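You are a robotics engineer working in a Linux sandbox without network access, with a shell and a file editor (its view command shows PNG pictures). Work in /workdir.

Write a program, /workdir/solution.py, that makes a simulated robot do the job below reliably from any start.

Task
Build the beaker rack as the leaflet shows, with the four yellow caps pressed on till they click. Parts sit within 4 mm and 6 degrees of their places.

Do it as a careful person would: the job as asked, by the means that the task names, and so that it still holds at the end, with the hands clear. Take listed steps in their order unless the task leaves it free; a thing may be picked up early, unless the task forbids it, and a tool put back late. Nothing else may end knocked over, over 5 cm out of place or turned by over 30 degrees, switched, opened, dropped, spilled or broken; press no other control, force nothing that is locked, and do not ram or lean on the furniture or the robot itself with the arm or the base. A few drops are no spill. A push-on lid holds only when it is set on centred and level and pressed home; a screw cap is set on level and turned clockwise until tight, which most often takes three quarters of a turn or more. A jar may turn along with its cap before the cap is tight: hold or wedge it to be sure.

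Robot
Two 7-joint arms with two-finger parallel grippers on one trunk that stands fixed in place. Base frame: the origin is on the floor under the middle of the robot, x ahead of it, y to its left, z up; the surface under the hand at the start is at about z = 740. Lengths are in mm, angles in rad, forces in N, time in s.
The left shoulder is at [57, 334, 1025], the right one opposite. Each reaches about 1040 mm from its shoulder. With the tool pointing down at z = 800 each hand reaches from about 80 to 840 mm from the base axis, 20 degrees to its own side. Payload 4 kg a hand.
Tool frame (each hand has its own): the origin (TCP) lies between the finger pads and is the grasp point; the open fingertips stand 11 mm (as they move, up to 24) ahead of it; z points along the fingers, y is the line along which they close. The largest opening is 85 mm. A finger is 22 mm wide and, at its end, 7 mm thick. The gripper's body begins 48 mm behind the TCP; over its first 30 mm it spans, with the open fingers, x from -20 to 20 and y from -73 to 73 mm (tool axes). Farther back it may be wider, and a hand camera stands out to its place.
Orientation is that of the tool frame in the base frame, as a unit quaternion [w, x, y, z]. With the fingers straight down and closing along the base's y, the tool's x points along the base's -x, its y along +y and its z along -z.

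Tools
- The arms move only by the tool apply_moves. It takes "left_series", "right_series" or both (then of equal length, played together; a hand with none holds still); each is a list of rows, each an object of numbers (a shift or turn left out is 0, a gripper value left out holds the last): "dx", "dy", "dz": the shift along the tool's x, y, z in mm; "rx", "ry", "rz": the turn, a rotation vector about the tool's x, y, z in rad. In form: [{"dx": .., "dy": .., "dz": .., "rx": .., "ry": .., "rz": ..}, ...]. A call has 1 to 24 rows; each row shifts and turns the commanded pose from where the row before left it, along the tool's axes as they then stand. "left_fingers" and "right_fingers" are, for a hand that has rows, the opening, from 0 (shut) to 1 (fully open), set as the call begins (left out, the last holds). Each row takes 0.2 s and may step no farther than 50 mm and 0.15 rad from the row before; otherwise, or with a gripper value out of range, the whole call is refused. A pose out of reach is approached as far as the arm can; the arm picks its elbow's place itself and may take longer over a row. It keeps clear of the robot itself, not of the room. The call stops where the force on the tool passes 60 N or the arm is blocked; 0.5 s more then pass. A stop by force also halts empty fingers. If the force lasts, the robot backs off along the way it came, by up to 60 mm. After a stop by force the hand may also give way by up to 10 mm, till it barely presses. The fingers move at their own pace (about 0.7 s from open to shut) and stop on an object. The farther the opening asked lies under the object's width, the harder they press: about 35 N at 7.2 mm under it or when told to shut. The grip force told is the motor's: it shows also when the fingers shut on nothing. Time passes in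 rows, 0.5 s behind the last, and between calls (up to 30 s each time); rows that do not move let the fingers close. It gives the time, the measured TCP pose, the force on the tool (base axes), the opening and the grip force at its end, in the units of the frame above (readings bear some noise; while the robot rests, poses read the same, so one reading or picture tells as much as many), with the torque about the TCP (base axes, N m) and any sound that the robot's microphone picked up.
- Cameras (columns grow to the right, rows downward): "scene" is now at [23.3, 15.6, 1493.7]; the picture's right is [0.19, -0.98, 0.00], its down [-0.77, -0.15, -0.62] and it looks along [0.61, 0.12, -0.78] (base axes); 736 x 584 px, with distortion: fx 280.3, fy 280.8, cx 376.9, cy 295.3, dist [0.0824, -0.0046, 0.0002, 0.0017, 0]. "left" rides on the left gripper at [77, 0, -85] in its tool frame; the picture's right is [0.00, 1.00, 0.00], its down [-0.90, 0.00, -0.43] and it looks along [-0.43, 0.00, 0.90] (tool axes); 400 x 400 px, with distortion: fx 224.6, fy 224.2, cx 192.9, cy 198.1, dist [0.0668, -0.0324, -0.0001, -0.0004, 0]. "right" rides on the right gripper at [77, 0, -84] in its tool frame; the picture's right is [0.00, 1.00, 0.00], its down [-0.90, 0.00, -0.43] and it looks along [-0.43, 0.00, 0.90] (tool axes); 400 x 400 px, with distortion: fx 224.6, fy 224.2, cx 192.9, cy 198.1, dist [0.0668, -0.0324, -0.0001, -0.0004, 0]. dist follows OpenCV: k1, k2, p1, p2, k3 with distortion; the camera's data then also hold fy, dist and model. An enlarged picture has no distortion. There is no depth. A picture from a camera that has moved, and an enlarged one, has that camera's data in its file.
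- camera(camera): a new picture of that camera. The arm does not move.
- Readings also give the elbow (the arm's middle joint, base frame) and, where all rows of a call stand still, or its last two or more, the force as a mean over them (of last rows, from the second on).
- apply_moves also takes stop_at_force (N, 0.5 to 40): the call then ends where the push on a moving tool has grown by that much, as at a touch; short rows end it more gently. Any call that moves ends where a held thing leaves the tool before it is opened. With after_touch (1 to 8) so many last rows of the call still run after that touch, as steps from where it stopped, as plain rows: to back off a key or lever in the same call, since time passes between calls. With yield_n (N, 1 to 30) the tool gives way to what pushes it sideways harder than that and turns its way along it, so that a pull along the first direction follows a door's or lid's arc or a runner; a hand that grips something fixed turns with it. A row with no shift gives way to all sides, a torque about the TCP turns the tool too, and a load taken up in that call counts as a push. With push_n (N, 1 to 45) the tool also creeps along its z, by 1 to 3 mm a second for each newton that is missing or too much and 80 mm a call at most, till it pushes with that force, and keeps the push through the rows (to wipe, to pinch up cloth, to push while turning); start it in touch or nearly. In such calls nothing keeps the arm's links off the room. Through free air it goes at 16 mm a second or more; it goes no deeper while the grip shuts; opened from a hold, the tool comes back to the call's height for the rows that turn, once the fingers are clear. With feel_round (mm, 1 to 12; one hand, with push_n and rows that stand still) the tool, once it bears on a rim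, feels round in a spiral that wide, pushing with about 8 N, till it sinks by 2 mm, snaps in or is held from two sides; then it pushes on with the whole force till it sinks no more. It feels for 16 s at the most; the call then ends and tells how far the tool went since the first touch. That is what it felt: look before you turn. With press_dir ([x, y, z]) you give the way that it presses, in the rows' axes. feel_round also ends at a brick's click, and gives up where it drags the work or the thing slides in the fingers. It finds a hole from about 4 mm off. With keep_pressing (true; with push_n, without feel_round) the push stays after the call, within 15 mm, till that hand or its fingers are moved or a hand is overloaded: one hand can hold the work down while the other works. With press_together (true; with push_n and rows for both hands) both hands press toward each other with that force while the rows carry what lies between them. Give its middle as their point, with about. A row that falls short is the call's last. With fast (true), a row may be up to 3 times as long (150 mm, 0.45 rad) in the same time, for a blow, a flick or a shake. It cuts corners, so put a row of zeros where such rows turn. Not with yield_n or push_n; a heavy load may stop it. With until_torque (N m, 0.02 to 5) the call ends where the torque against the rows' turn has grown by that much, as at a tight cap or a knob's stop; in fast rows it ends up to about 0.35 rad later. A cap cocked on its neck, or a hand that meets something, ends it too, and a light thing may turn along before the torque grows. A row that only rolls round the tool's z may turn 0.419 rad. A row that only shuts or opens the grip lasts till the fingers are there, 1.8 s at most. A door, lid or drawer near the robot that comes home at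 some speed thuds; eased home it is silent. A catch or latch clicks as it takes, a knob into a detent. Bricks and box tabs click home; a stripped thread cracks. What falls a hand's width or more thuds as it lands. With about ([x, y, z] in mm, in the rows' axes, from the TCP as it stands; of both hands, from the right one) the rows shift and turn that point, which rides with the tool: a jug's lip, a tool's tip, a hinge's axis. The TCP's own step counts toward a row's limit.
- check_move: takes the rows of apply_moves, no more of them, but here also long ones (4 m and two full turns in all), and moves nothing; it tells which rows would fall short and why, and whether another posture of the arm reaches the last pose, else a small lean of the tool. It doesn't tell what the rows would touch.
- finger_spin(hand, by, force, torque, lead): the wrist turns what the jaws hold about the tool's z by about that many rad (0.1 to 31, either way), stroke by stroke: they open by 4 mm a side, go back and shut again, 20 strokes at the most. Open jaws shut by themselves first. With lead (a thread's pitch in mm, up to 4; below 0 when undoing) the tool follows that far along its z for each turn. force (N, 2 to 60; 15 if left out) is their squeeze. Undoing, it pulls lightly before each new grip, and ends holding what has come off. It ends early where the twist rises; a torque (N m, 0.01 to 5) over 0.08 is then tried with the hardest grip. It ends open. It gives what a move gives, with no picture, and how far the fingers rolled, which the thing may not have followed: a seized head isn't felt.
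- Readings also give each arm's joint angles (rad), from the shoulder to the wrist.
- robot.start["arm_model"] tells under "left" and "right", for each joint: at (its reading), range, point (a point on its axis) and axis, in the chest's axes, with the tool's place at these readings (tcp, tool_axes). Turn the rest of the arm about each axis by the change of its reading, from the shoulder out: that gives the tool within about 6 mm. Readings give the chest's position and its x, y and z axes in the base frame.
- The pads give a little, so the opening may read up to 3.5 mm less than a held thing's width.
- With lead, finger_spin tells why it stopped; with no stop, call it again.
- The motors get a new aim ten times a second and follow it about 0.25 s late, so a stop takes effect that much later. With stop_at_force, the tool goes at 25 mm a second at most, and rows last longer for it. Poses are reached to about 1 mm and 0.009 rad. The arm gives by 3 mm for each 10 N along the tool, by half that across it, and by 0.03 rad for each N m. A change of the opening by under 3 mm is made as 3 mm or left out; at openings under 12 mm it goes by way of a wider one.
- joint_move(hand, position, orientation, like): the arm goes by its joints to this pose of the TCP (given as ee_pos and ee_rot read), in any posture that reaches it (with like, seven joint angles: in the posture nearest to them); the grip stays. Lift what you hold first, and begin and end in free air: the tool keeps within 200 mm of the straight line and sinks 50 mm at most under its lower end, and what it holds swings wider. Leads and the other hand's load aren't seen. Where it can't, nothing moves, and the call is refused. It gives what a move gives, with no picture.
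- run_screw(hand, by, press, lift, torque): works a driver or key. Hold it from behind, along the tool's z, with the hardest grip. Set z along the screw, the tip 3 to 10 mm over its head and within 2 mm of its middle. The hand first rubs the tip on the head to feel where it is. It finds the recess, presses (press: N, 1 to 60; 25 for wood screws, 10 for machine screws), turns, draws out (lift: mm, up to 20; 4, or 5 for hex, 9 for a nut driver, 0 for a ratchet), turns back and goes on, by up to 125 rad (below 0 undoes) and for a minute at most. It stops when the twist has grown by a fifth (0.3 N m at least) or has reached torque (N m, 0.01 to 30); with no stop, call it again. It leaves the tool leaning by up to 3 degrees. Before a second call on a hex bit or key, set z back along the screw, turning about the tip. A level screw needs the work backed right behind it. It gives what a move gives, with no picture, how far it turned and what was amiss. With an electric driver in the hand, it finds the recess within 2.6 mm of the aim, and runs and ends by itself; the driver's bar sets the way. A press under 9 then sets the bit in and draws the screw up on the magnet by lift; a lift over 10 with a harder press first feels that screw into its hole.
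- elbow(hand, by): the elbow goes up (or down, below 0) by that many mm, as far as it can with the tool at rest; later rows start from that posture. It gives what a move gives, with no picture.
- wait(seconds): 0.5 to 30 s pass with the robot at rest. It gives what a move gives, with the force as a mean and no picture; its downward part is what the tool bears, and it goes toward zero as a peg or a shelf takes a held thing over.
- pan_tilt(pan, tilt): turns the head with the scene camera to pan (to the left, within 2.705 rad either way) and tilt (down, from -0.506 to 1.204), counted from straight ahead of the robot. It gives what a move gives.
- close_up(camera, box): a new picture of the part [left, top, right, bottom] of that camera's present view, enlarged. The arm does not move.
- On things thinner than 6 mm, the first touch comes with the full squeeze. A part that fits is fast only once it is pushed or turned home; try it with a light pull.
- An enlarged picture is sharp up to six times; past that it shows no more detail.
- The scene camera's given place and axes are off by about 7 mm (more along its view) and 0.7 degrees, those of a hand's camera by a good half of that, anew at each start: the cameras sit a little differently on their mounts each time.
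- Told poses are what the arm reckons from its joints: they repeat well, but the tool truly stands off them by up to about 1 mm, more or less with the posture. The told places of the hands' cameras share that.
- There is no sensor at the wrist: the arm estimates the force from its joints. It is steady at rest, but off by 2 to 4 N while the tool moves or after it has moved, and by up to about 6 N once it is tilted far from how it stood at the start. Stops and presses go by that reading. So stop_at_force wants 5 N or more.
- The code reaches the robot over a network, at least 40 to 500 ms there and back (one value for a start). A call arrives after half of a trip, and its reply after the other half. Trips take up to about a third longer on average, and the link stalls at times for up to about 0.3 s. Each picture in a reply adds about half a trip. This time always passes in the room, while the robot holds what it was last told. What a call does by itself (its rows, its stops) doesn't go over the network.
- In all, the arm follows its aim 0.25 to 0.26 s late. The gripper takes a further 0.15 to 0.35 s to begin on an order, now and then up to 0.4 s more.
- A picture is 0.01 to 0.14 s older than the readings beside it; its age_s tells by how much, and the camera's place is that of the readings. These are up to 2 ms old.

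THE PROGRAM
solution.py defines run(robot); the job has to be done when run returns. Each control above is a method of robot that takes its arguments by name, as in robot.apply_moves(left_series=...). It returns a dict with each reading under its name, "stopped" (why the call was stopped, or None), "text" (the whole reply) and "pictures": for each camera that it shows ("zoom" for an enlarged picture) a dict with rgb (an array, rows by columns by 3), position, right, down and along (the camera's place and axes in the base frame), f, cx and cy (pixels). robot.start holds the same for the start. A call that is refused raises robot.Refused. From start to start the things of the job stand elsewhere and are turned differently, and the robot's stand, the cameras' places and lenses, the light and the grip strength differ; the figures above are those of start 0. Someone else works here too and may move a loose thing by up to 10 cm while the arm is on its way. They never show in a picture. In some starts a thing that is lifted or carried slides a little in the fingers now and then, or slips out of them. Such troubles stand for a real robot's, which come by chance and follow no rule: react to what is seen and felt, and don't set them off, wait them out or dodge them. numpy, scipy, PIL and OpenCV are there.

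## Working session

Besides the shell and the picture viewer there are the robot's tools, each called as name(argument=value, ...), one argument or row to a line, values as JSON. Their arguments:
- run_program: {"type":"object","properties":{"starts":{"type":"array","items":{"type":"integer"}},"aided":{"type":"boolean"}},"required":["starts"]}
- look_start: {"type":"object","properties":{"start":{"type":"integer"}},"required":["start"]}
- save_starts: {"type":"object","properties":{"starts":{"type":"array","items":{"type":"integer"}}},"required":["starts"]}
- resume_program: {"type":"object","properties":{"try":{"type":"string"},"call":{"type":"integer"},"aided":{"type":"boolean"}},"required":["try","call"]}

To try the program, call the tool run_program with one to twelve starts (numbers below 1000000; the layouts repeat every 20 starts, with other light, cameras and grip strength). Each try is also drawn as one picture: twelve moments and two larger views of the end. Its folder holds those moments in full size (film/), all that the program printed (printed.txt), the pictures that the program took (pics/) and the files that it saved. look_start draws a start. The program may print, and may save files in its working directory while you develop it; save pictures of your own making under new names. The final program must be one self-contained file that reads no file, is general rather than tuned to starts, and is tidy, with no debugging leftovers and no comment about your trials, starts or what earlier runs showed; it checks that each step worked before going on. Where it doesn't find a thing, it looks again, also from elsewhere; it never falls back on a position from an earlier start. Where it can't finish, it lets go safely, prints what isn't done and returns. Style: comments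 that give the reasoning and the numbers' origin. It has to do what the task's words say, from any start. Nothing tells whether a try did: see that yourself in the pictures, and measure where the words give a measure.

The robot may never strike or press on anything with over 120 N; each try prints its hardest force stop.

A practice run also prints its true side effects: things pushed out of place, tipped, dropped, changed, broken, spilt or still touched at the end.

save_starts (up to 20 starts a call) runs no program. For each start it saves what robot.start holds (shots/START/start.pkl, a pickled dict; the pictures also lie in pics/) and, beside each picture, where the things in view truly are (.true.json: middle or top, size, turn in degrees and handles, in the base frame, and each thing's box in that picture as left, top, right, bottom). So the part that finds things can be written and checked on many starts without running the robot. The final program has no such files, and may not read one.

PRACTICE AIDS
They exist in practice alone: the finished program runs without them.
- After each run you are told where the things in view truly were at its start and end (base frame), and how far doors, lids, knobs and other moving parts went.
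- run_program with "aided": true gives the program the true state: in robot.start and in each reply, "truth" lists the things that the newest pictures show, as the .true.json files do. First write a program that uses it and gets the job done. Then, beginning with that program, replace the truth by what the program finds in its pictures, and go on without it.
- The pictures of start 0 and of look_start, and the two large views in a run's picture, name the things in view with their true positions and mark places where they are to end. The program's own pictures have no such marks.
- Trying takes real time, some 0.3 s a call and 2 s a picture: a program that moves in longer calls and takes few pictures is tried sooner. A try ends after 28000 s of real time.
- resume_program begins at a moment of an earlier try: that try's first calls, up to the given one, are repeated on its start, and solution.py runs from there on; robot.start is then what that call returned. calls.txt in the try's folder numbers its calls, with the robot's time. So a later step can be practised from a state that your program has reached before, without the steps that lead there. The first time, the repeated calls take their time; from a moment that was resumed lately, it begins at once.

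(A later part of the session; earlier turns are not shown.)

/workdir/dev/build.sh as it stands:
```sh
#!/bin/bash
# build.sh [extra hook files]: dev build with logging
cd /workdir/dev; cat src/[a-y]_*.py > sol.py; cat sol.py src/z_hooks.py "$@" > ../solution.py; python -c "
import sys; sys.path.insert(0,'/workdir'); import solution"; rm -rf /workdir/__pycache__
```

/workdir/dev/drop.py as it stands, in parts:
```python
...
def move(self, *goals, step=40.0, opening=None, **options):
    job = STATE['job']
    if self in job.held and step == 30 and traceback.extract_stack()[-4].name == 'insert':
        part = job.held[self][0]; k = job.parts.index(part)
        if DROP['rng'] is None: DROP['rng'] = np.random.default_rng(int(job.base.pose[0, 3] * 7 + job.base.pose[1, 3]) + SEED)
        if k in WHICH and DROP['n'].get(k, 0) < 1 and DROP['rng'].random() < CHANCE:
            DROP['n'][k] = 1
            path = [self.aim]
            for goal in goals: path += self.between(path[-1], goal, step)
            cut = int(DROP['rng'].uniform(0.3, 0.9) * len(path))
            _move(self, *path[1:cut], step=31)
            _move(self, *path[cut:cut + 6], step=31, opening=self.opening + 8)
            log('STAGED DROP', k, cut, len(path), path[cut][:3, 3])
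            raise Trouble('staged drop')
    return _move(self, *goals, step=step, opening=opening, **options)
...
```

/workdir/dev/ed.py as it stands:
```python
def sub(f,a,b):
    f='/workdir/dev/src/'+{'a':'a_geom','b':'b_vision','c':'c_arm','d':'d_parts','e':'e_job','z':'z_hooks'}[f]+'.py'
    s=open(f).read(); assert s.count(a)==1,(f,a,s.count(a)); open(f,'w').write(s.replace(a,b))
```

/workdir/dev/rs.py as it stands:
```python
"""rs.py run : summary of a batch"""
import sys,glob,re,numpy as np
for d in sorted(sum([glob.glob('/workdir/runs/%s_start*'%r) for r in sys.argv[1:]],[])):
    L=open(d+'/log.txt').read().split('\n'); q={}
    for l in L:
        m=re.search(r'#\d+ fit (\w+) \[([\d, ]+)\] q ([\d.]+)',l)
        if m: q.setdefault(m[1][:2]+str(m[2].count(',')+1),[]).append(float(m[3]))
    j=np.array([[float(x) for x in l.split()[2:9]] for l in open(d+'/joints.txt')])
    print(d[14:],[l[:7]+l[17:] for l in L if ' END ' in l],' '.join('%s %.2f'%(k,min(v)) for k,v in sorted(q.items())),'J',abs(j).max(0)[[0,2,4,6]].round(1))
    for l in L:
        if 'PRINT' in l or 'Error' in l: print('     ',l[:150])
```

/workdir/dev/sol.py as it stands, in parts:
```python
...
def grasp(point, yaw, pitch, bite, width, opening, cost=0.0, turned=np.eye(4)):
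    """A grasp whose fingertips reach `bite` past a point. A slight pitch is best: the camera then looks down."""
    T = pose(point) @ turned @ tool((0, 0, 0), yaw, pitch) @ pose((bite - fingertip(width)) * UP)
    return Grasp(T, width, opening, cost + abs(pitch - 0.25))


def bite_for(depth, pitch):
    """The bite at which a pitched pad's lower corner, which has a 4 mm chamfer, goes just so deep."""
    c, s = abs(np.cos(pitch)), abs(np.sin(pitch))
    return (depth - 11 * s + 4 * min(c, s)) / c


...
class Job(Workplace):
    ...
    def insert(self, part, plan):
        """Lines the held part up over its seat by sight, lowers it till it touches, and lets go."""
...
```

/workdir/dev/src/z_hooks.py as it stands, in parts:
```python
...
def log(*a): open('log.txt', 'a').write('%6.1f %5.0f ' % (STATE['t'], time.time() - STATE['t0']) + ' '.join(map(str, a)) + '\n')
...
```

run_program(
  starts=[20,21,22,24,26,27,28,30,31,33],
  aided=true,
)

```text
start 20: the program ran to its end; ended at 592 s after 301 calls; force stops 0; side effects: none; picture: runs/020_start20/film.png
truly, at the start (base frame, mm): rack base middle [462.0, 51.0, 760.0], turned -89.0 degrees; lower divider middle [434.0, -153.0, 772.0], turned 3.0 degrees; upper divider middle [438.0, -255.0, 772.0], turned 3.0 degrees; lower divider middle [435.0, -187.0, 772.0], turned 3.0 degrees; upper divider middle [440.0, -289.0, 772.0], turned 3.0 degrees; lower divider middle [437.0, -221.0, 772.0], turned 3.0 degrees; upper divider middle [442.0, -323.0, 772.0], turned 3.0 degrees; top frame middle [465.0, 348.0, 754.0], turned -93.0 degrees; corner post middle [503.0, 413.0, 792.0], turned -93.0 degrees; corner post middle [501.0, 369.0, 792.0], turned -93.0 degrees; corner post middle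 [499.0, 325.0, 792.0], turned -93.0 degrees; corner post middle [497.0, 281.0, 792.0], turned -93.0 degrees; post cap middle [433.0, 416.0, 752.0], turned 87.0 degrees; post cap middle [431.0, 372.0, 752.0], turned 87.0 degrees; post cap middle [429.0, 328.0, 752.0], turned 87.0 degrees; post cap middle [427.0, 284.0, 752.0], turned 87.0 degrees
truly, at the end (base frame, mm): rack base middle [463.0, 51.0, 760.0], turned -89.0 degrees; lower divider middle [520.0, 52.0, 773.0], turned 91.0 degrees; upper divider middle [462.0, 108.0, 773.0], turned 1.0 degrees; lower divider middle [463.0, 51.0, 773.0], turned 91.0 degrees; upper divider middle [464.0, 51.0, 773.0], turned 1.0 degrees; lower divider middle [406.0, 51.0, 773.0], turned 91.0 degrees; upper divider middle [464.0, -5.0, 773.0], turned 1.0 degrees; top frame middle [463.0, 50.0, 835.0], turned -89.0 degrees; corner post middle [572.0, -56.0, 808.0], turned -108.0 degrees; corner post middle [356.0, -59.0, 808.0], turned -123.0 degrees; corner post middle [570.0, 160.0, 808.0], turned -89.0 degrees; corner post middle [354.0, 157.0, 808.0], turned -153.0 degrees; post cap middle [572.0, -56.0, 854.0], turned 12.0 degrees; post cap middle [356.0, -59.0, 854.0], turned 43.0 degrees; post cap middle [570.0, 160.0, 854.0], turned 106.0 degrees; post cap middle [354.0, 157.0, 854.0], turned 72.0 degrees

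start 21: the program ran to its end; ended at 441 s after 296 calls; force stops 0; side effects: none; picture: runs/020_start21/film.png
truly, at the start (base frame, mm): rack base middle [470.0, -66.0, 760.0], turned -87.0 degrees; lower divider middle [450.0, -251.0, 772.0], turned 2.0 degrees; upper divider middle [453.0, -353.0, 772.0], turned 2.0 degrees; lower divider middle [451.0, -285.0, 772.0], turned 2.0 degrees; upper divider middle [455.0, -387.0, 772.0], turned 2.0 degrees; lower divider middle [452.0, -319.0, 772.0], turned 2.0 degrees; upper divider middle [456.0, -421.0, 772.0], turned 2.0 degrees; top frame middle [459.0, 246.0, 754.0], turned -83.0 degrees; corner post middle [486.0, 316.0, 792.0], turned -83.0 degrees; corner post middle [491.0, 272.0, 792.0], turned -83.0 degrees; corner post middle [496.0, 229.0, 792.0], turned -83.0 degrees; corner post middle [501.0, 185.0, 792.0], turned -83.0 degrees; post cap middle [416.0, 308.0, 752.0], turned 97.0 degrees; post cap middle [421.0, 264.0, 752.0], turned 97.0 degrees; post cap middle [426.0, 221.0, 752.0], turned 97.0 degrees; post cap middle [431.0, 177.0, 752.0], turned 97.0 degrees
truly, at the end (base frame, mm): rack base middle [470.0, -66.0, 760.0], turned -87.0 degrees; lower divider middle [527.0, -63.0, 773.0], turned 93.0 degrees; upper divider middle [468.0, -8.0, 773.0], turned 3.0 degrees; lower divider middle [470.0, -66.0, 773.0], turned 93.0 degrees; upper divider middle [470.0, -66.0, 773.0], turned 3.0 degrees; lower divider middle [413.0, -69.0, 773.0], turned 93.0 degrees; upper divider middle [474.0, -123.0, 773.0], turned 3.0 degrees; top frame middle [470.0, -66.0, 835.0], turned -177.0 degrees; corner post middle [583.0, -169.0, 808.0], turned -114.0 degrees;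 corner post middle [367.0, -179.0, 808.0], turned -128.0 degrees; corner post middle [573.0, 47.0, 808.0], turned -98.0 degrees; corner post middle [357.0, 36.0, 808.0], turned -113.0 degrees; post cap middle [583.0, -169.0, 854.0], turned 111.0 degrees; post cap middle [368.0, -179.0, 855.0], turned 67.0 degrees; post cap middle [573.0, 47.0, 854.0], turned 67.0 degrees; post cap middle [357.0, 36.0, 854.0], turned 82.0 degrees

start 22: the program ran to its end; ended at 439 s after 296 calls; force stops 0; side effects: none; picture: runs/020_start22/film.png
truly, at the start (base frame, mm): rack base middle [597.0, 63.0, 760.0], turned -89.0 degrees; lower divider middle [535.0, -150.0, 772.0], turned 3.0 degrees; upper divider middle [541.0, -252.0, 772.0], turned 3.0 degrees; lower divider middle [537.0, -184.0, 772.0], turned 3.0 degrees; upper divider middle [543.0, -286.0, 772.0], turned 3.0 degrees; lower divider middle [539.0, -218.0, 772.0], turned 3.0 degrees; upper divider middle [545.0, -320.0, 772.0], turned 3.0 degrees; top frame middle [570.0, 360.0, 754.0], turned -90.0 degrees; corner post middle [606.0, 426.0, 792.0], turned -90.0 degrees; corner post middle [605.0, 382.0, 792.0], turned -90.0 degrees; corner post middle [605.0, 338.0, 792.0], turned -90.0 degrees; corner post middle [605.0, 294.0, 792.0], turned -90.0 degrees; post cap middle [536.0, 426.0, 752.0], turned 90.0 degrees; post cap middle [535.0, 382.0, 752.0], turned 90.0 degrees; post cap middle [535.0, 338.0, 752.0], turned 90.0 degrees; post cap middle [535.0, 294.0, 752.0], turned 90.0 degrees
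truly, at the end (base frame, mm): rack base middle [597.0, 63.0, 760.0], turned -89.0 degrees; lower divider middle [654.0, 64.0, 773.0], turned 91.0 degrees; upper divider middle [595.0, 120.0, 773.0], turned 1.0 degrees; lower divider middle [597.0, 63.0, 773.0], turned 91.0 degrees; upper divider middle [597.0, 63.0, 773.0], turned 1.0 degrees; lower divider middle [540.0, 62.0, 773.0], turned 91.0 degrees; upper divider middle [599.0, 6.0, 773.0], turned 1.0 degrees; top frame middle [598.0, 62.0, 835.0], turned -89.0 degrees; corner post middle [707.0, -44.0, 808.0], turned -94.0 degrees; corner post middle [491.0, -47.0, 808.0], turned -104.0 degrees; corner post middle [704.0, 172.0, 808.0], turned -90.0 degrees; corner post middle [488.0, 169.0, 808.0], turned -104.0 degrees; post cap middle [707.0, -44.0, 854.0], turned 116.0 degrees; post cap middle [491.0, -47.0, 854.0], turned 75.0 degrees; post cap middle [704.0, 172.0, 854.0], turned 90.0 degrees; post cap middle [488.0, 169.0, 854.0], turned 75.0 degrees

start 24: the program ran to its end; ended at 451 s after 298 calls; force stops 0; side effects: none; picture: runs/020_start24/film.png
truly, at the start (base frame, mm): rack base middle [506.0, -53.0, 760.0], turned -90.0 degrees; lower divider middle [531.0, -245.0, 772.0], turned -2.0 degrees; upper divider middle [528.0, -347.0, 772.0], turned -2.0 degrees; lower divider middle [530.0, -279.0, 772.0], turned -2.0 degrees; upper divider middle [527.0, -381.0, 772.0], turned -2.0 degrees; lower divider middle [529.0, -313.0, 772.0], turned -2.0 degrees; upper divider middle [526.0, -415.0, 772.0], turned -2.0 degrees; top frame middle [522.0, 251.0, 754.0], turned -88.0 degrees; corner post middle [555.0, 318.0, 792.0], turned -88.0 degrees; corner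 post middle [556.0, 274.0, 792.0], turned -88.0 degrees; corner post middle [557.0, 230.0, 792.0], turned -88.0 degrees; corner post middle [559.0, 186.0, 792.0], turned -88.0 degrees; post cap middle [485.0, 315.0, 752.0], turned 92.0 degrees; post cap middle [486.0, 272.0, 752.0], turned 92.0 degrees; post cap middle [487.0, 228.0, 752.0], turned 92.0 degrees; post cap middle [489.0, 184.0, 752.0], turned 92.0 degrees
truly, at the end (base frame, mm): rack base middle [506.0, -52.0, 760.0], turned -90.0 degrees; lower divider middle [563.0, -52.0, 773.0], turned 90.0 degrees; upper divider middle [506.0, 5.0, 773.0], turned 0.0 degrees; lower divider middle [506.0, -52.0, 773.0], turned 90.0 degrees; upper divider middle [507.0, -52.0, 773.0], turned 0.0 degrees; lower divider middle [449.0, -51.0, 773.0], turned 89.0 degrees; upper divider middle [506.0, -109.0, 773.0], turned 0.0 degrees; top frame middle [507.0, -53.0, 835.0], turned -90.0 degrees; corner post middle [614.0, -161.0, 808.0], turned -117.0 degrees; corner post middle [398.0, -160.0, 808.0], turned -119.0 degrees; corner post middle [616.0, 55.0, 808.0], turned -103.0 degrees; corner post middle [400.0, 56.0, 808.0], turned -102.0 degrees; post cap middle [614.0, -161.0, 854.0], turned 76.0 degrees; post cap middle [398.0, -160.0, 854.0], turned 77.0 degrees; post cap middle [616.0, 55.0, 854.0], turned 92.0 degrees; post cap middle [400.0, 56.0, 854.0], turned 79.0 degrees

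start 26: the program ran to its end; ended at 466 s after 299 calls; force stops 0; side effects: none; picture: runs/020_start26/film.png
truly, at the start (base frame, mm): rack base middle [482.0, 44.0, 760.0], turned 91.0 degrees; lower divider middle [441.0, -161.0, 772.0], turned 8.0 degrees; upper divider middle [456.0, -262.0, 772.0], turned 8.0 degrees; lower divider middle [446.0, -195.0, 772.0], turned 8.0 degrees; upper divider middle [460.0, -296.0, 772.0], turned 8.0 degrees; lower divider middle [451.0, -228.0, 772.0], turned 8.0 degrees; upper divider middle [465.0, -329.0, 772.0], turned 8.0 degrees; top frame middle [467.0, 359.0, 754.0], turned -88.0 degrees; corner post middle [500.0, 426.0, 792.0], turned -88.0 degrees; corner post middle [502.0, 382.0, 792.0], turned -88.0 degrees; corner post middle [503.0, 338.0, 792.0], turned -88.0 degrees; corner post middle [504.0, 294.0, 792.0], turned -88.0 degrees; post cap middle [430.0, 424.0, 752.0], turned 92.0 degrees; post cap middle [432.0, 380.0, 752.0], turned 92.0 degrees; post cap middle [433.0, 336.0, 752.0], turned 92.0 degrees; post cap middle [434.0, 292.0, 752.0], turned 92.0 degrees
truly, at the end (base frame, mm): rack base middle [482.0, 44.0, 760.0], turned 91.0 degrees; lower divider middle [540.0, 45.0, 773.0], turned 91.0 degrees; upper divider middle [482.0, 101.0, 773.0], turned 1.0 degrees; lower divider middle [483.0, 44.0, 773.0], turned 91.0 degrees; upper divider middle [483.0, 44.0, 773.0], turned 1.0 degrees; lower divider middle [426.0, 43.0, 773.0], turned 91.0 degrees; upper divider middle [484.0, -13.0, 773.0], turned 1.0 degrees; top frame middle [482.0, 44.0, 835.0], turned -89.0 degrees; corner post middle [592.0, -63.0, 808.0], turned -103.0 degrees; corner post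 middle [376.0, -66.0, 808.0], turned -118.0 degrees; corner post middle [589.0, 153.0, 808.0], turned -88.0 degrees; corner post middle [373.0, 151.0, 808.0], turned -123.0 degrees; post cap middle [592.0, -63.0, 854.0], turned 16.0 degrees; post cap middle [376.0, -66.0, 854.0], turned 47.0 degrees; post cap middle [589.0, 153.0, 854.0], turned 92.0 degrees; post cap middle [373.0, 151.0, 854.0], turned 88.0 degrees

start 27: the program ran to its end; ended at 547 s after 323 calls; force stops 0; side effects: none; picture: runs/020_start27/film.png
truly, at the start (base frame, mm): rack base middle [622.0, 48.0, 760.0], turned -94.0 degrees; lower divider middle [629.0, -158.0, 772.0], turned -6.0 degrees; upper divider middle [619.0, -260.0, 772.0], turned -6.0 degrees; lower divider middle [626.0, -192.0, 772.0], turned -6.0 degrees; upper divider middle [616.0, -293.0, 772.0], turned -6.0 degrees; lower divider middle [622.0, -226.0, 772.0], turned -6.0 degrees; upper divider middle [612.0, -327.0, 772.0], turned -6.0 degrees; top frame middle [612.0, 356.0, 754.0], turned -84.0 degrees; corner post middle [641.0, 425.0, 792.0], turned -84.0 degrees; corner post middle [645.0, 381.0, 792.0], turned -84.0 degrees; corner post middle [649.0, 337.0, 792.0], turned -84.0 degrees; corner post middle [654.0, 294.0, 792.0], turned -84.0 degrees; post cap middle [571.0, 418.0, 752.0], turned 96.0 degrees; post cap middle [575.0, 374.0, 752.0], turned 96.0 degrees; post cap middle [580.0, 331.0, 752.0], turned 96.0 degrees; post cap middle [584.0, 287.0, 752.0], turned 96.0 degrees
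truly, at the end (base frame, mm): rack base middle [623.0, 48.0, 760.0], turned -94.0 degrees; lower divider middle [680.0, 44.0, 773.0], turned 87.0 degrees; upper divider middle [627.0, 105.0, 773.0], turned -4.0 degrees; lower divider middle [623.0, 48.0, 773.0], turned 87.0 degrees; upper divider middle [624.0, 48.0, 773.0], turned -3.0 degrees; lower divider middle [567.0, 52.0, 773.0], turned 86.0 degrees; upper divider middle [620.0, -9.0, 773.0], turned -4.0 degrees; top frame middle [623.0, 47.0, 835.0], turned -94.0 degrees; corner post middle [724.0, -67.0, 808.0], turned -103.0 degrees; corner post middle [509.0, -53.0, 808.0], turned -115.0 degrees; corner post middle [738.0, 149.0, 808.0], turned -84.0 degrees; corner post middle [522.0, 162.0, 808.0], turned -102.0 degrees; post cap middle [724.0, -67.0, 854.0], turned 79.0 degrees; post cap middle [509.0, -53.0, 854.0], turned 66.0 degrees; post cap middle [738.0, 149.0, 854.0], turned 99.0 degrees; post cap middle [522.0, 162.0, 854.0], turned 79.0 degrees

start 28: the program ran to its end; ended at 546 s after 329 calls; force stops 0; side effects: none; picture: runs/020_start28/film.png
truly, at the start (base frame, mm): rack base middle [546.0, 36.0, 760.0], turned -96.0 degrees; lower divider middle [511.0, -158.0, 772.0], turned -7.0 degrees; upper divider middle [498.0, -259.0, 772.0], turned -7.0 degrees; lower divider middle [507.0, -192.0, 772.0], turned -7.0 degrees; upper divider middle [494.0, -293.0, 772.0], turned -7.0 degrees; lower divider middle [502.0, -225.0, 772.0], turned -7.0 degrees; upper divider middle [490.0, -327.0, 772.0], turned -7.0 degrees; top frame middle [517.0, 349.0, 754.0], turned -97.0 degrees; corner post middle [560.0, 410.0, 792.0], turned -97.0 degrees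; corner post middle [554.0, 367.0, 792.0], turned -97.0 degrees; corner post middle [548.0, 323.0, 792.0], turned -97.0 degrees; corner post middle [543.0, 279.0, 792.0], turned -97.0 degrees; post cap middle [490.0, 419.0, 752.0], turned 83.0 degrees; post cap middle [485.0, 376.0, 752.0], turned 83.0 degrees; post cap middle [479.0, 332.0, 752.0], turned 83.0 degrees; post cap middle [473.0, 288.0, 752.0], turned 83.0 degrees
truly, at the end (base frame, mm): rack base middle [547.0, 36.0, 760.0], turned -96.0 degrees; lower divider middle [604.0, 30.0, 773.0], turned 84.0 degrees; upper divider middle [553.0, 92.0, 773.0], turned -6.0 degrees; lower divider middle [547.0, 36.0, 773.0], turned 84.0 degrees; upper divider middle [548.0, 36.0, 773.0], turned -6.0 degrees; lower divider middle [490.0, 42.0, 773.0], turned 84.0 degrees; upper divider middle [542.0, -21.0, 773.0], turned -6.0 degrees; top frame middle [548.0, 36.0, 835.0], turned -96.0 degrees; corner post middle [644.0, -82.0, 808.0], turned -112.0 degrees; corner post middle [429.0, -61.0, 808.0], turned -112.0 degrees; corner post middle [665.0, 133.0, 808.0], turned -80.0 degrees; corner post middle [450.0, 154.0, 808.0], turned -112.0 degrees; post cap middle [644.0, -82.0, 854.0], turned 7.0 degrees; post cap middle [429.0, -61.0, 854.0], turned -9.0 degrees; post cap middle [665.0, 133.0, 854.0], turned 98.0 degrees; post cap middle [451.0, 154.0, 854.0], turned 68.0 degrees

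start 30: the program ran to its end; ended at 594 s after 305 calls; force stops 0; side effects: none; picture: runs/020_start30/film.png
truly, at the start (base frame, mm): rack base middle [454.0, 2.0, 760.0], turned -88.0 degrees; lower divider middle [487.0, -184.0, 772.0], turned -6.0 degrees; upper divider middle [477.0, -285.0, 772.0], turned -6.0 degrees; lower divider middle [484.0, -218.0, 772.0], turned -6.0 degrees; upper divider middle [473.0, -319.0, 772.0], turned -6.0 degrees; lower divider middle [480.0, -251.0, 772.0], turned -6.0 degrees; upper divider middle [470.0, -353.0, 772.0], turned -6.0 degrees; top frame middle [476.0, 302.0, 754.0], turned -93.0 degrees; corner post middle [514.0, 366.0, 792.0], turned -93.0 degrees; corner post middle [512.0, 322.0, 792.0], turned -93.0 degrees; corner post middle [509.0, 278.0, 792.0], turned -93.0 degrees; corner post middle [507.0, 234.0, 792.0], turned -93.0 degrees; post cap middle [445.0, 370.0, 752.0], turned 87.0 degrees; post cap middle [442.0, 326.0, 752.0], turned 87.0 degrees; post cap middle [439.0, 282.0, 752.0], turned 87.0 degrees; post cap middle [437.0, 238.0, 752.0], turned 87.0 degrees
truly, at the end (base frame, mm): rack base middle [454.0, 2.0, 760.0], turned -87.0 degrees; lower divider middle [511.0, 5.0, 773.0], turned 93.0 degrees; upper divider middle [452.0, 59.0, 773.0], turned 3.0 degrees; lower divider middle [454.0, 3.0, 773.0], turned 93.0 degrees; upper divider middle [453.0, 2.0, 773.0], turned 3.0 degrees; lower divider middle [397.0, 0.0, 773.0], turned 93.0 degrees; upper divider middle [457.0, -55.0, 773.0], turned 3.0 degrees; top frame middle [455.0, 2.0, 835.0], turned -177.0 degrees; corner post middle [567.0, -101.0, 808.0], turned -108.0 degrees; corner post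 middle [351.0, -111.0, 808.0], turned -123.0 degrees; corner post middle [557.0, 115.0, 808.0], turned -92.0 degrees; corner post middle [342.0, 105.0, 808.0], turned -123.0 degrees; post cap middle [567.0, -101.0, 854.0], turned 73.0 degrees; post cap middle [351.0, -111.0, 854.0], turned 57.0 degrees; post cap middle [557.0, 115.0, 854.0], turned 89.0 degrees; post cap middle [342.0, 105.0, 854.0], turned 42.0 degrees

start 31: the program ran to its end; ended at 572 s after 315 calls; force stops 0; side effects: none; picture: runs/020_start31/film.png
truly, at the start (base frame, mm): rack base middle [599.0, -105.0, 760.0], turned -88.0 degrees; lower divider middle [565.0, -305.0, 772.0], turned 9.0 degrees; upper divider middle [580.0, -406.0, 772.0], turned 9.0 degrees; lower divider middle [570.0, -338.0, 772.0], turned 9.0 degrees; upper divider middle [585.0, -439.0, 772.0], turned 9.0 degrees; lower divider middle [575.0, -372.0, 772.0], turned 9.0 degrees; upper divider middle [590.0, -473.0, 772.0], turned 9.0 degrees; top frame middle [561.0, 195.0, 754.0], turned -86.0 degrees; corner post middle [591.0, 263.0, 792.0], turned -86.0 degrees; corner post middle [594.0, 219.0, 792.0], turned -86.0 degrees; corner post middle [598.0, 175.0, 792.0], turned -86.0 degrees; corner post middle [601.0, 131.0, 792.0], turned -86.0 degrees; post cap middle [522.0, 258.0, 752.0], turned 94.0 degrees; post cap middle [525.0, 214.0, 752.0], turned 94.0 degrees; post cap middle [528.0, 171.0, 752.0], turned 94.0 degrees; post cap middle [531.0, 127.0, 752.0], turned 94.0 degrees
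truly, at the end (base frame, mm): rack base middle [599.0, -105.0, 760.0], turned -88.0 degrees; lower divider middle [656.0, -103.0, 773.0], turned 92.0 degrees; upper divider middle [598.0, -48.0, 773.0], turned 2.0 degrees; lower divider middle [599.0, -104.0, 773.0], turned 92.0 degrees; upper divider middle [600.0, -105.0, 773.0], turned 2.0 degrees; lower divider middle [542.0, -106.0, 773.0], turned 92.0 degrees; upper divider middle [601.0, -161.0, 773.0], turned 2.0 degrees; top frame middle [599.0, -105.0, 835.0], turned -88.0 degrees; corner post middle [711.0, -209.0, 808.0], turned -116.0 degrees; corner post middle [495.0, -217.0, 808.0], turned -116.0 degrees; corner post middle [704.0, 7.0, 808.0], turned -100.0 degrees; corner post middle [487.0, -1.0, 808.0], turned -101.0 degrees; post cap middle [711.0, -209.0, 854.0], turned 95.0 degrees; post cap middle [495.0, -217.0, 854.0], turned 46.0 degrees; post cap middle [704.0, 7.0, 854.0], turned 80.0 degrees; post cap middle [487.0, -1.0, 854.0], turned 65.0 degrees

start 33: the program ran to its end; ended at 523 s after 299 calls; force stops 0; side effects: none; picture: runs/020_start33/film.png
truly, at the start (base frame, mm): rack base middle [577.0, -45.0, 760.0], turned 97.0 degrees; lower divider middle [594.0, -262.0, 772.0], turned -1.0 degrees; upper divider middle [592.0, -364.0, 772.0], turned -1.0 degrees; lower divider middle [593.0, -296.0, 772.0], turned -1.0 degrees; upper divider middle [591.0, -398.0, 772.0], turned -1.0 degrees; lower divider middle [592.0, -330.0, 772.0], turned -1.0 degrees; upper divider middle [590.0, -432.0, 772.0], turned -1.0 degrees; top frame middle [563.0, 255.0, 754.0], turned -88.0 degrees; corner post middle [597.0, 322.0, 792.0], turned -88.0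 degrees; corner post middle [598.0, 278.0, 792.0], turned -88.0 degrees; corner post middle [599.0, 234.0, 792.0], turned -88.0 degrees; corner post middle [600.0, 190.0, 792.0], turned -88.0 degrees; post cap middle [527.0, 320.0, 752.0], turned 92.0 degrees; post cap middle [528.0, 276.0, 752.0], turned 92.0 degrees; post cap middle [529.0, 232.0, 752.0], turned 92.0 degrees; post cap middle [530.0, 188.0, 752.0], turned 92.0 degrees
truly, at the end (base frame, mm): rack base middle [579.0, -45.0, 760.0], turned 97.0 degrees; lower divider middle [635.0, -37.0, 773.0], turned 98.0 degrees; upper divider middle [570.0, 12.0, 773.0], turned 8.0 degrees; lower divider middle [579.0, -45.0, 773.0], turned 98.0 degrees; upper divider middle [578.0, -45.0, 773.0], turned 7.0 degrees; lower divider middle [522.0, -52.0, 773.0], turned 98.0 degrees; upper divider middle [587.0, -101.0, 773.0], turned 7.0 degrees; top frame middle [580.0, -45.0, 835.0], turned -83.0 degrees; corner post middle [700.0, -138.0, 808.0], turned -105.0 degrees; corner post middle [486.0, -166.0, 808.0], turned -118.0 degrees; corner post middle [672.0, 76.0, 808.0], turned -88.0 degrees; corner post middle [458.0, 48.0, 808.0], turned -102.0 degrees; post cap middle [700.0, -138.0, 854.0], turned 77.0 degrees; post cap middle [486.0, -166.0, 854.0], turned 49.0 degrees; post cap middle [672.0, 76.0, 854.0], turned 94.0 degrees; post cap middle [458.0, 48.0, 854.0], turned 77.0 degrees
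```

```bash
cd /workdir/dev; python rs.py 020 | cut -c1-190 | grep -v "rack is built"; grep -c snap ../runs/020_*/log.txt | tr '\n' ' ' | sed 's/..\/runs\///g; s/\/log.txt//g'; grep -h -o "'heard': .*" ../runs/020_*/log.txt | sed 's/[0-9.]//g' | sort | uniq -c
```

```text
020_start20 [' 591.4 calls 301'] BA1 0.53 BA3 0.51 BL1 0.81 BL3 0.72 CA1 0.79 CA3 0.46 FR1 0.79 FR3 0.64 GR1 0.81 GR3 0.72 PO1 0.64 PO3 0.61 J [1.1 1.1 0.8 2.1]
020_start21 [' 441.3 calls 296'] BA1 0.51 BA3 0.54 BL1 0.84 BL3 0.75 CA1 0.83 CA3 0.54 FR1 0.76 FR3 0.62 GR1 0.84 GR3 0.77 PO1 0.67 PO3 0.56 J [1.1 1.  0.8 2.1]
020_start22 [' 439.1 calls 296'] BA1 0.33 BA3 0.61 BL1 0.75 BL3 0.68 CA1 0.77 CA3 0.57 FR1 0.82 FR3 0.62 GR1 0.73 GR3 0.73 PO1 0.66 PO3 0.55 J [1.2 0.9 1.  1.6]
020_start24 [' 450.6 calls 298'] BA1 0.41 BA3 0.53 BL1 0.83 BL3 0.69 CA1 0.71 CA3 0.53 FR1 0.75 FR3 0.63 GR1 0.84 GR3 0.71 PO1 0.64 PO3 0.61 J [1.4 0.8 1.1 1.8]
020_start26 [' 465.8 calls 299'] BA1 0.50 BA3 0.50 BL1 0.48 BL3 0.69 CA1 0.80 CA3 0.51 FR1 0.79 FR3 0.64 GR1 0.74 GR3 0.71 PO1 0.62 PO3 0.59 J [1.1 0.6 0.8 1.9]
020_start27 [' 547.1 calls 323'] BA1 0.00 BA3 0.56 BL1 0.84 BL3 0.71 CA1 0.02 CA3 0.54 CA4 0.42 FR1 0.77 FR3 0.63 GR1 0.87 GR3 0.74 PO1 0.68 PO3 0.63 J [1.1 0.7 1.  1.6]
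       345.4   447 PRINT cap: it is not where it was
020_start28 [' 546.4 calls 329'] BA1 0.45 BA3 0.54 BL1 0.86 BL3 0.67 CA1 0.77 CA3 0.55 FR1 0.80 FR3 0.64 GR1 0.87 GR3 0.72 GR4 0.69 PO1 0.62 PO3 0.58 J [1.3 0.8 1.  1.7]
       122.5   112 PRINT grey divider: it has slipped out
020_start30 [' 593.7 calls 305'] BA1 0.48 BA3 0.56 BL1 0.70 BL3 0.68 CA1 0.81 CA3 0.57 FR1 0.79 FR3 0.66 GR1 0.69 GR3 0.72 PO1 0.65 PO3 0.60 J [0.9 0.8 0.7 2. ]
020_start31 [' 571.4 calls 315'] BA1 0.00 BA3 0.47 BL1 0.83 BL3 0.65 CA1 0.77 CA3 0.45 FR1 0.76 FR3 0.60 GR1 0.85 GR3 0.71 PO1 0.61 PO3 0.54 J [1.4 1.  2.1 2.5]
020_start33 [' 523.2 calls 299'] BA1 0.00 BA3 0.54 BL1 0.83 BL3 0.71 CA1 0.78 CA3 0.52 FR1 0.75 FR3 0.61 GR1 0.85 GR3 0.78 PO1 0.64 PO3 0.57 J [1.2 0.7 1.  1.6]
020_start20:4 020_start21:4 020_start22:4 020_start24:4 020_start26:4 020_start27:4 020_start28:4 020_start30:4 020_start31:4 020_start33:4      40 'heard': 'snap'}
```

```bash
cd /workdir/dev; grep -h -B3 -A0 "left the tool" ../runs/0{17,18,19,20}_*/log.txt | grep -E "left the tool|INSERT|TAKE" | cut -c1-200 | sed 's/  */ /g'; grep -h "left the tool" ../runs/0{02,03,04,05,06,07,08,09,10,11,12,13,14}_*/printed.txt 2>/dev/null | cut -c1-160 | head
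```

```text
 62.3 52 INSERT grey divider 0 call 26
 63.6 54 call 27 right [548.5, -276.1, 851.3] F [-0.4, -0.1, 0.5] 0.0 stopped in row 4 (right hand): the held thing left the tool; the commanded pose 
 63.6 54 PRINT grey divider: stopped in row 4 (right hand): the held thing left the tool; the commanded pose is now the measured one
 134.6 113 INSERT grey divider 0 call 58
 136.1 115 call 59 right [550.3, -275.8, 850.4] F [0.4, -0.5, 0.5] 0.0 stopped in row 5 (right hand): the held thing left the tool; the commanded pose 
 136.1 115 PRINT grey divider: stopped in row 5 (right hand): the held thing left the tool; the commanded pose is now the measured one
 277.1 277 INSERT blue divider 3 call 145
 278.4 278 call 146 right [569.7, -353.2, 871.3] F [-1.4, -2.0, 1.3] 0.0 stopped in row 4 (right hand): the held thing left the tool; the commanded pose 
 278.4 278 PRINT blue divider: stopped in row 4 (right hand): the held thing left the tool; the commanded pose is now the measured one
 539.3 586 INSERT cap 11 call 316
 542.4 590 call 317 left [554.2, 21.9, 903.8] F [-0.5, 0.6, 2.7] 0.0 stopped in row 13 (left hand): the held thing left the tool; the commanded pose {'heard': 'thud'}
 542.4 590 PRINT cap: stopped in row 13 (left hand): the held thing left the tool; the commanded pose is now the measured one
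 121.2 111 INSERT grey divider 2 call 61
 122.5 112 call 62 right [500.1, -208.4, 881.0] F [-0.1, -1.9, -0.3] 0.0 stopped in row 4 (right hand): the held thing left the tool; the commanded pose 
```

```bash
cd /workdir/dev; cat > /tmp/e1.py <<'E'
import sys; sys.path.insert(0,'/workdir/dev')
from ed import sub
sub('d',"""FRAME_GRASPS = [grasp((0, 115, 0), yaw, p, bite_for(7.5, p), 10, 30, p) for yaw in (0, np.pi) for p in (0.15, 0.05, 0.3, -0.1)]
""","""FRAME_GRASPS = [grasp(wall, yaw + turn, p, bite_for(7.5, p), 10, 30, p) for wall, yaw in (((0, 115, 0), 0), ((115, 0, 0), np.pi / 2))
                for turn in (0, np.pi) for p in (0.15, 0.05, 0.3, -0.1)]
""")
sub('d',"FRAME, 'beige', 4, 32","FRAME, 'beige', 2, 32")
E
python /tmp/e1.py; sed -i 's/uniform(0.3, 0.9)/uniform(0.15, 0.75)/' drop.py; cat > /tmp/cfg.py <<'E'

WHICH=range(6,15); CHANCE=0.6; SEED=1
E
./build.sh /tmp/cfg.py drop.py; cat > dl.sh <<'E'
#!/bin/bash
# dl.sh run: drop summary
for d in /workdir/runs/$1*; do echo "== $(basename $d)"; grep -E "STAGED|FOUND|PRINT|HAND_OVER|LAY_ASIDE|GAVE|SET_DOWN|DRAG|Error" $d/log.txt | grep -v "staged drop" | sed 's/  */ /g; s/^ //' | cut -d' ' -f1,3- | sed 's/ | .* ERR/ ERR/; s/yaw [-0-9.]* //; s/ divider//; s/stopped in row/SR/; s/; the comm.*//' | cut -c1-${2:-110}; done
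E
chmod +x dl.sh
```

```text
(no output)
```

run_program(
  starts=[21,22,31],
  aided=true,
)

```text
start 21: the program ran to its end; ended at 2457 s after 1038 calls; force stops 0; side effects: none; picture: runs/021_start21/film.png
truly, at the start (base frame, mm): rack base middle [470.0, -66.0, 760.0], turned -87.0 degrees; lower divider middle [450.0, -251.0, 772.0], turned 2.0 degrees; upper divider middle [453.0, -353.0, 772.0], turned 2.0 degrees; lower divider middle [451.0, -285.0, 772.0], turned 2.0 degrees; upper divider middle [455.0, -387.0, 772.0], turned 2.0 degrees; lower divider middle [452.0, -319.0, 772.0], turned 2.0 degrees; upper divider middle [456.0, -421.0, 772.0], turned 2.0 degrees; top frame middle [459.0, 246.0, 754.0], turned -83.0 degrees; corner post middle [486.0, 316.0, 792.0], turned -83.0 degrees; corner post middle [491.0, 272.0, 792.0], turned -83.0 degrees; corner post middle [496.0, 229.0, 792.0], turned -83.0 degrees; corner post middle [501.0, 185.0, 792.0], turned -83.0 degrees; post cap middle [416.0, 308.0, 752.0], turned 97.0 degrees; post cap middle [421.0, 264.0, 752.0], turned 97.0 degrees; post cap middle [426.0, 221.0, 752.0], turned 97.0 degrees; post cap middle [431.0, 177.0, 752.0], turned 97.0 degrees
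truly, at the end (base frame, mm): rack base middle [470.0, -66.0, 760.0], turned -87.0 degrees; lower divider middle [527.0, -63.0, 773.0], turned 93.0 degrees; upper divider middle [467.0, -9.0, 773.0], turned 3.0 degrees; lower divider middle [470.0, -65.0, 773.0], turned 93.0 degrees; upper divider middle [470.0, -66.0, 773.0], turned 3.0 degrees; lower divider middle [413.0, -68.0, 773.0], turned 93.0 degrees; upper divider middle [473.0, -122.0, 773.0], turned 3.0 degrees; top frame middle [475.0, -66.0, 823.0], turned 3.0 degrees; corner post middle [540.0, 237.0, 753.0], turned -140.0 degrees; corner post middle [370.0, -179.0, 809.0], turned -77.0 degrees; corner post middle [539.0, 188.0, 753.0], turned -125.0 degrees; corner post middle [360.0, 37.0, 809.0], turned -54.0 degrees; post cap middle [590.0, -169.0, 829.0], turned 108.0 degrees; post cap middle [374.0, -179.0, 854.0], turned 39.0 degrees; post cap middle [636.0, 48.0, 748.0], turned -154.0 degrees; post cap middle [363.0, 37.0, 854.0], turned 170.0 degrees

start 22: the program ran to its end; ended at 2419 s after 913 calls; force stops 0; side effects: none; picture: runs/021_start22/film.png
truly, at the start (base frame, mm): rack base middle [597.0, 63.0, 760.0], turned -89.0 degrees; lower divider middle [535.0, -150.0, 772.0], turned 3.0 degrees; upper divider middle [541.0, -252.0, 772.0], turned 3.0 degrees; lower divider middle [537.0, -184.0, 772.0], turned 3.0 degrees; upper divider middle [543.0, -286.0, 772.0], turned 3.0 degrees; lower divider middle [539.0, -218.0, 772.0], turned 3.0 degrees; upper divider middle [545.0, -320.0, 772.0], turned 3.0 degrees; top frame middle [570.0, 360.0, 754.0], turned -90.0 degrees; corner post middle [606.0, 426.0, 792.0], turned -90.0 degrees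; corner post middle [605.0, 382.0, 792.0], turned -90.0 degrees; corner post middle [605.0, 338.0, 792.0], turned -90.0 degrees; corner post middle [605.0, 294.0, 792.0], turned -90.0 degrees; post cap middle [536.0, 426.0, 752.0], turned 90.0 degrees; post cap middle [535.0, 382.0, 752.0], turned 90.0 degrees; post cap middle [535.0, 338.0, 752.0], turned 90.0 degrees; post cap middle [535.0, 294.0, 752.0], turned 90.0 degrees
truly, at the end (base frame, mm): rack base middle [598.0, 63.0, 760.0], turned -90.0 degrees; lower divider middle [656.0, 64.0, 773.0], turned 90.0 degrees; upper divider middle [598.0, 120.0, 773.0], turned 0.0 degrees; lower divider middle [599.0, 64.0, 773.0], turned 90.0 degrees; upper divider middle [599.0, 63.0, 773.0], turned 0.0 degrees; lower divider middle [542.0, 63.0, 773.0], turned 91.0 degrees; upper divider middle [600.0, 6.0, 773.0], turned 0.0 degrees; top frame middle [594.0, 58.0, 814.0], turned 0.0 degrees; corner post middle [672.0, 78.0, 792.0], turned -81.0 degrees; corner post middle [566.0, 142.0, 781.0], turned -77.0 degrees; corner post middle [703.0, 168.0, 809.0], turned -98.0 degrees; corner post middle [514.0, 197.0, 749.0], turned -87.0 degrees; post cap middle [699.0, -52.0, 829.0], turned 79.0 degrees; post cap middle [527.0, 104.0, 756.0], turned -5.0 degrees; post cap middle [700.0, 164.0, 854.0], turned 130.0 degrees; post cap middle [487.0, 168.0, 836.0], turned 75.0 degrees

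start 31: the program ran to its end; ended at 2561 s after 927 calls; force stops 0; side effects: none; picture: runs/021_start31/film.png
truly, at the start (base frame, mm): rack base middle [599.0, -105.0, 760.0], turned -88.0 degrees; lower divider middle [565.0, -305.0, 772.0], turned 9.0 degrees; upper divider middle [580.0, -406.0, 772.0], turned 9.0 degrees; lower divider middle [570.0, -338.0, 772.0], turned 9.0 degrees; upper divider middle [585.0, -439.0, 772.0], turned 9.0 degrees; lower divider middle [575.0, -372.0, 772.0], turned 9.0 degrees; upper divider middle [590.0, -473.0, 772.0], turned 9.0 degrees; top frame middle [561.0, 195.0, 754.0], turned -86.0 degrees; corner post middle [591.0, 263.0, 792.0], turned -86.0 degrees; corner post middle [594.0, 219.0, 792.0], turned -86.0 degrees; corner post middle [598.0, 175.0, 792.0], turned -86.0 degrees; corner post middle [601.0, 131.0, 792.0], turned -86.0 degrees; post cap middle [522.0, 258.0, 752.0], turned 94.0 degrees; post cap middle [525.0, 214.0, 752.0], turned 94.0 degrees; post cap middle [528.0, 171.0, 752.0], turned 94.0 degrees; post cap middle [531.0, 127.0, 752.0], turned 94.0 degrees
truly, at the end (base frame, mm): rack base middle [599.0, -105.0, 760.0], turned -88.0 degrees; lower divider middle [657.0, -103.0, 773.0], turned 92.0 degrees; upper divider middle [598.0, -48.0, 773.0], turned 2.0 degrees; lower divider middle [600.0, -105.0, 773.0], turned 92.0 degrees; upper divider middle [600.0, -105.0, 773.0], turned 2.0 degrees; lower divider middle [543.0, -107.0, 773.0], turned 92.0 degrees; upper divider middle [602.0, -161.0, 773.0], turned 2.0 degrees; top frame middle [599.0, -102.0, 823.0], turned -87.0 degrees; corner post middle [712.0, -206.0, 809.0], turned 171.0 degrees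; corner post middle [496.0, -216.0, 809.0], turned -121.0 degrees; corner post middle [592.0, 177.0, 792.0], turned -75.0 degrees; corner post middle [499.0, 22.0, 749.0], turned 94.0 degrees; post cap middle [711.0, -202.0, 854.0], turned 100.0 degrees; post cap middle [501.0, -130.0, 753.0], turned 68.0 degrees; post cap middle [733.0, 35.0, 751.0], turned -142.0 degrees; post cap middle [488.0, 4.0, 829.0], turned 84.0 degrees
```

```bash
cd /workdir/dev; ./dl.sh 021_start21 100 | awk '{k=$0; sub(/^[0-9.]* /,"",k); if(k!=p) print; p=k}' | head -56
```

```text
== 021_start21
216.9 STAGED DROP 6 5 26 [487.5 289.3 916.7]
264.1 FOUND 526.4 224.5 753.0 ERR [-0.6 0.5 0. ] tilt 89.2/90
264.1 LAY_ASIDE post 6 call 154
264.1 PRINT post: there is no way to take it
320.5 FOUND 526.0 224.4 752.6 ERR [-1. 0.4 -0.4] tilt 90.2/90
320.5 LAY_ASIDE post 6 call 172
320.5 PRINT post: there is no way to take it
376.9 FOUND 526.3 224.5 752.8 ERR [-0.7 0.5 -0.2] tilt 89.3/90
376.9 LAY_ASIDE post 6 call 190
376.9 PRINT post: there is no way to take it
434.1 FOUND 526.4 224.3 752.8 ERR [-0.6 0.3 -0.2] tilt 89.4/90
434.1 LAY_ASIDE post 6 call 208
434.1 PRINT post: there is no way to take it
455.9 GAVE UP post
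472.7 STAGED DROP 7 16 25 [393.3 -61.7 916.6]
524.5 FOUND 373.2 -108.8 777.7 ERR [-1.8 0.2 0.7] tilt 54.2/54
568.1 STAGED DROP 8 3 16 [492. 230.7 892.4]
614.0 FOUND 541.3 239.3 752.0 ERR [-0.7 0.3 -1. ] tilt 90.5/90
614.0 LAY_ASIDE post 8 call 288
614.0 PRINT post: there is no way to take it
671.2 FOUND 541.3 239.3 752.1 ERR [-0.7 0.3 -0.9] tilt 90.2/90
671.2 LAY_ASIDE post 8 call 306
671.2 PRINT post: there is no way to take it
727.9 FOUND 542.0 239.5 753.0 ERR [-0. 0.5 0. ] tilt 88.8/90
727.9 LAY_ASIDE post 8 call 324
727.9 PRINT post: there is no way to take it
785.5 FOUND 541.6 238.8 752.2 ERR [-0.4 -0.2 -0.8] tilt 90.1/90
785.5 LAY_ASIDE post 8 call 342
785.5 PRINT post: there is no way to take it
807.3 GAVE UP post
822.3 STAGED DROP 9 5 11 [435.1 124.7 856.9]
872.3 FOUND 435.0 73.8 770.9 ERR [ 0. 0.8 -2.1] tilt 58.5/58
928.8 PRINT top frame: it does not sit
982.8 FOUND 468.7 -64.7 823.9 ERR [-0.3 1.3 -0.1] tilt 6.4/6
1004.5 STAGED DROP 10 1 6 [359.1 -71.9 890.9]
1056.7 FOUND 468.6 -64.6 823.9 ERR [-0.4 0.4 -0.1] tilt 6.4/6
1087.0 PRINT top frame: it does not sit
1137.3 FOUND 469.0 -64.4 824.0 ERR [-1. 0.6 -0. ] tilt 6.4/6
1165.7 PRINT top frame: it does not sit
1214.7 FOUND 468.2 -65.0 823.7 ERR [-1.8 1. -0.3] tilt 6.7/6
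1243.4 PRINT top frame: it does not sit
1252.9 GAVE UP top frame
1277.0 PRINT cap: it does not sit
1361.2 FOUND 585.1 -167.5 836.3 ERR [ 0.1 -0.5 6.3] tilt 3.6/6
1361.2 PRINT cap: it was not found
1477.4 FOUND 585.1 -167.5 836.3 ERR [ 0.1 -0.5 6.3] tilt 3.6/6
1477.4 PRINT cap: it was not found
1591.2 FOUND 585.1 -167.5 836.3 ERR [ 0.1 -0.5 6.3] tilt 3.6/6
1591.2 PRINT cap: it was not found
1680.2 FOUND 579.9 -165.3 834.8 ERR [-5.1 1.7 4.8] tilt 6.1/6
1680.2 LAY_ASIDE cap 11 call 722
1680.2 PRINT cap: there is no way to take it
1706.4 GAVE UP cap
1722.6 STAGED DROP 12 7 21 [405.3 180.3 904.6]
1770.3 FOUND 424.4 147.9 756.0 ERR [-0.6 -0.1 1. ] tilt 86.9/86
```

```bash
cd /workdir/dev; for s in 22 31; do ./dl.sh 021_start$s 100 | cut -d' ' -f2- | awk '!seen[substr($0,1,14)]++' | head -22; done; grep -B1 "FOUND" ../runs/021_start21/log.txt | grep -o "#[0-9]*" | tr '\n' ' '
```

```text
021_start22
STAGED DROP 6 15 25 [672.3 106.5 916.8]
FOUND 743.0 -65.8 750.3 ERR [ 72. -144.8 -41.7] tilt 85.1/21
LAY_ASIDE post 6 call 153
PRINT post: there is no way to take it
FOUND 768.6 -110.4 802.6 ERR [ 97.6 -189.4 10.6] tilt 33.8/21
PRINT post: something is in the way of the fingers
FOUND 771.1 -110.4 805.4 ERR [ 100.1 -189.4 13.4] tilt 33.6/21
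FOUND 773.5 -110.5 803.8 ERR [ 102.5 -189.5 11.8] tilt 33.1/21
PRINT post: it is not where it was
GAVE UP post
STAGED DROP 7 11 24 [549.8 183.8 917.2]
FOUND 562.9 139.9 780.6 ERR [-0.1 -0.1 -0.4] tilt 47.7/47
FOUND 563.2 139.9 780.7 ERR [ 0.2 -0.1 -0.3] tilt 47.6/47
FOUND 562.9 140.0 780.7 ERR [-0.1 -0. -0.3] tilt 47.7/47
STAGED DROP 9 4 10 [563.3 253.5 856.5]
FOUND 514.8 191.7 747.7 ERR [ 0.8 -0.3 -1.3] tilt 90.1/90
FOUND 514.9 191.7 747.9 ERR [ 0.9 -0.3 -1.1] tilt 90.0/90
FOUND 515.0 191.9 747.7 ERR [ 1. -0.1 -1.3] tilt 90.1/90
PRINT top frame: it does not sit
FOUND 599.6 63.7 821.7 ERR [ 0.6 0.7 -0.3] tilt 5.1/5
STAGED DROP 10 2 5 [599.3 175.9 905. ]
021_start31
STAGED DROP 6 5 26 [592.2 237.8 914.4]
FOUND 596.3 197.2 753.6 ERR [ 0.3 -1.8 0.6] tilt 90.1/90
PRINT post: it has slipped out
FOUND 583.3 199.1 753.5 ERR [ 0.3 -1.9 0.5] tilt 90.5/90
FOUND 757.8 121.8 747.7 ERR [155.8 -11.2 -44.3] tilt 96.2/0
LAY_ASIDE post 8 call 255
PRINT post: there is no way to take it
FOUND 756.7 56.7 749.2 ERR [154.7 -76.3 -42.8] tilt 85.4/0
FOUND 756.8 57.6 748.7 ERR [154.8 -75.4 -43.3] tilt 84.2/0
FOUND 756.7 59.6 748.9 ERR [154.7 -73.4 -43.1] tilt 83.7/0
GAVE UP post
STAGED DROP 9 6 10 [523.4 44.8 856.5]
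FOUND 499.5 20.2 749.0 ERR [ 0.5 -1.8 0. ] tilt 90.6/90
PRINT post: something is in the way of the fingers
FOUND 499.6 20.1 749.0 ERR [ 0.6 -1.9 0. ] tilt 90.3/90
FOUND 499.2 20.2 748.9 ERR [ 0.2 -1.8 -0.1] tilt 90.5/90
PRINT top frame: it does not sit
FOUND 599.6 -105.6 823.6 ERR [ 0.6 -0.6 -0.4] tilt 6.5/7
FOUND 600.2 -105.1 823.6 ERR [ 0.2 -0.1 -0.4] tilt 6.6/7
STAGED DROP 10 4 16 [504.2 -87.7 904.5]
FOUND 603.0 -107.2 811.0 ERR [-0. -0.2 -0. ] tilt 0.1/0
#97 #103 #109 #115 #122 #140 #146 #152 #158 #165 #193 #200 #217 #234 #268 #283 #298 #310 #317 #324 #351 #366 #381 #396 #403 
```

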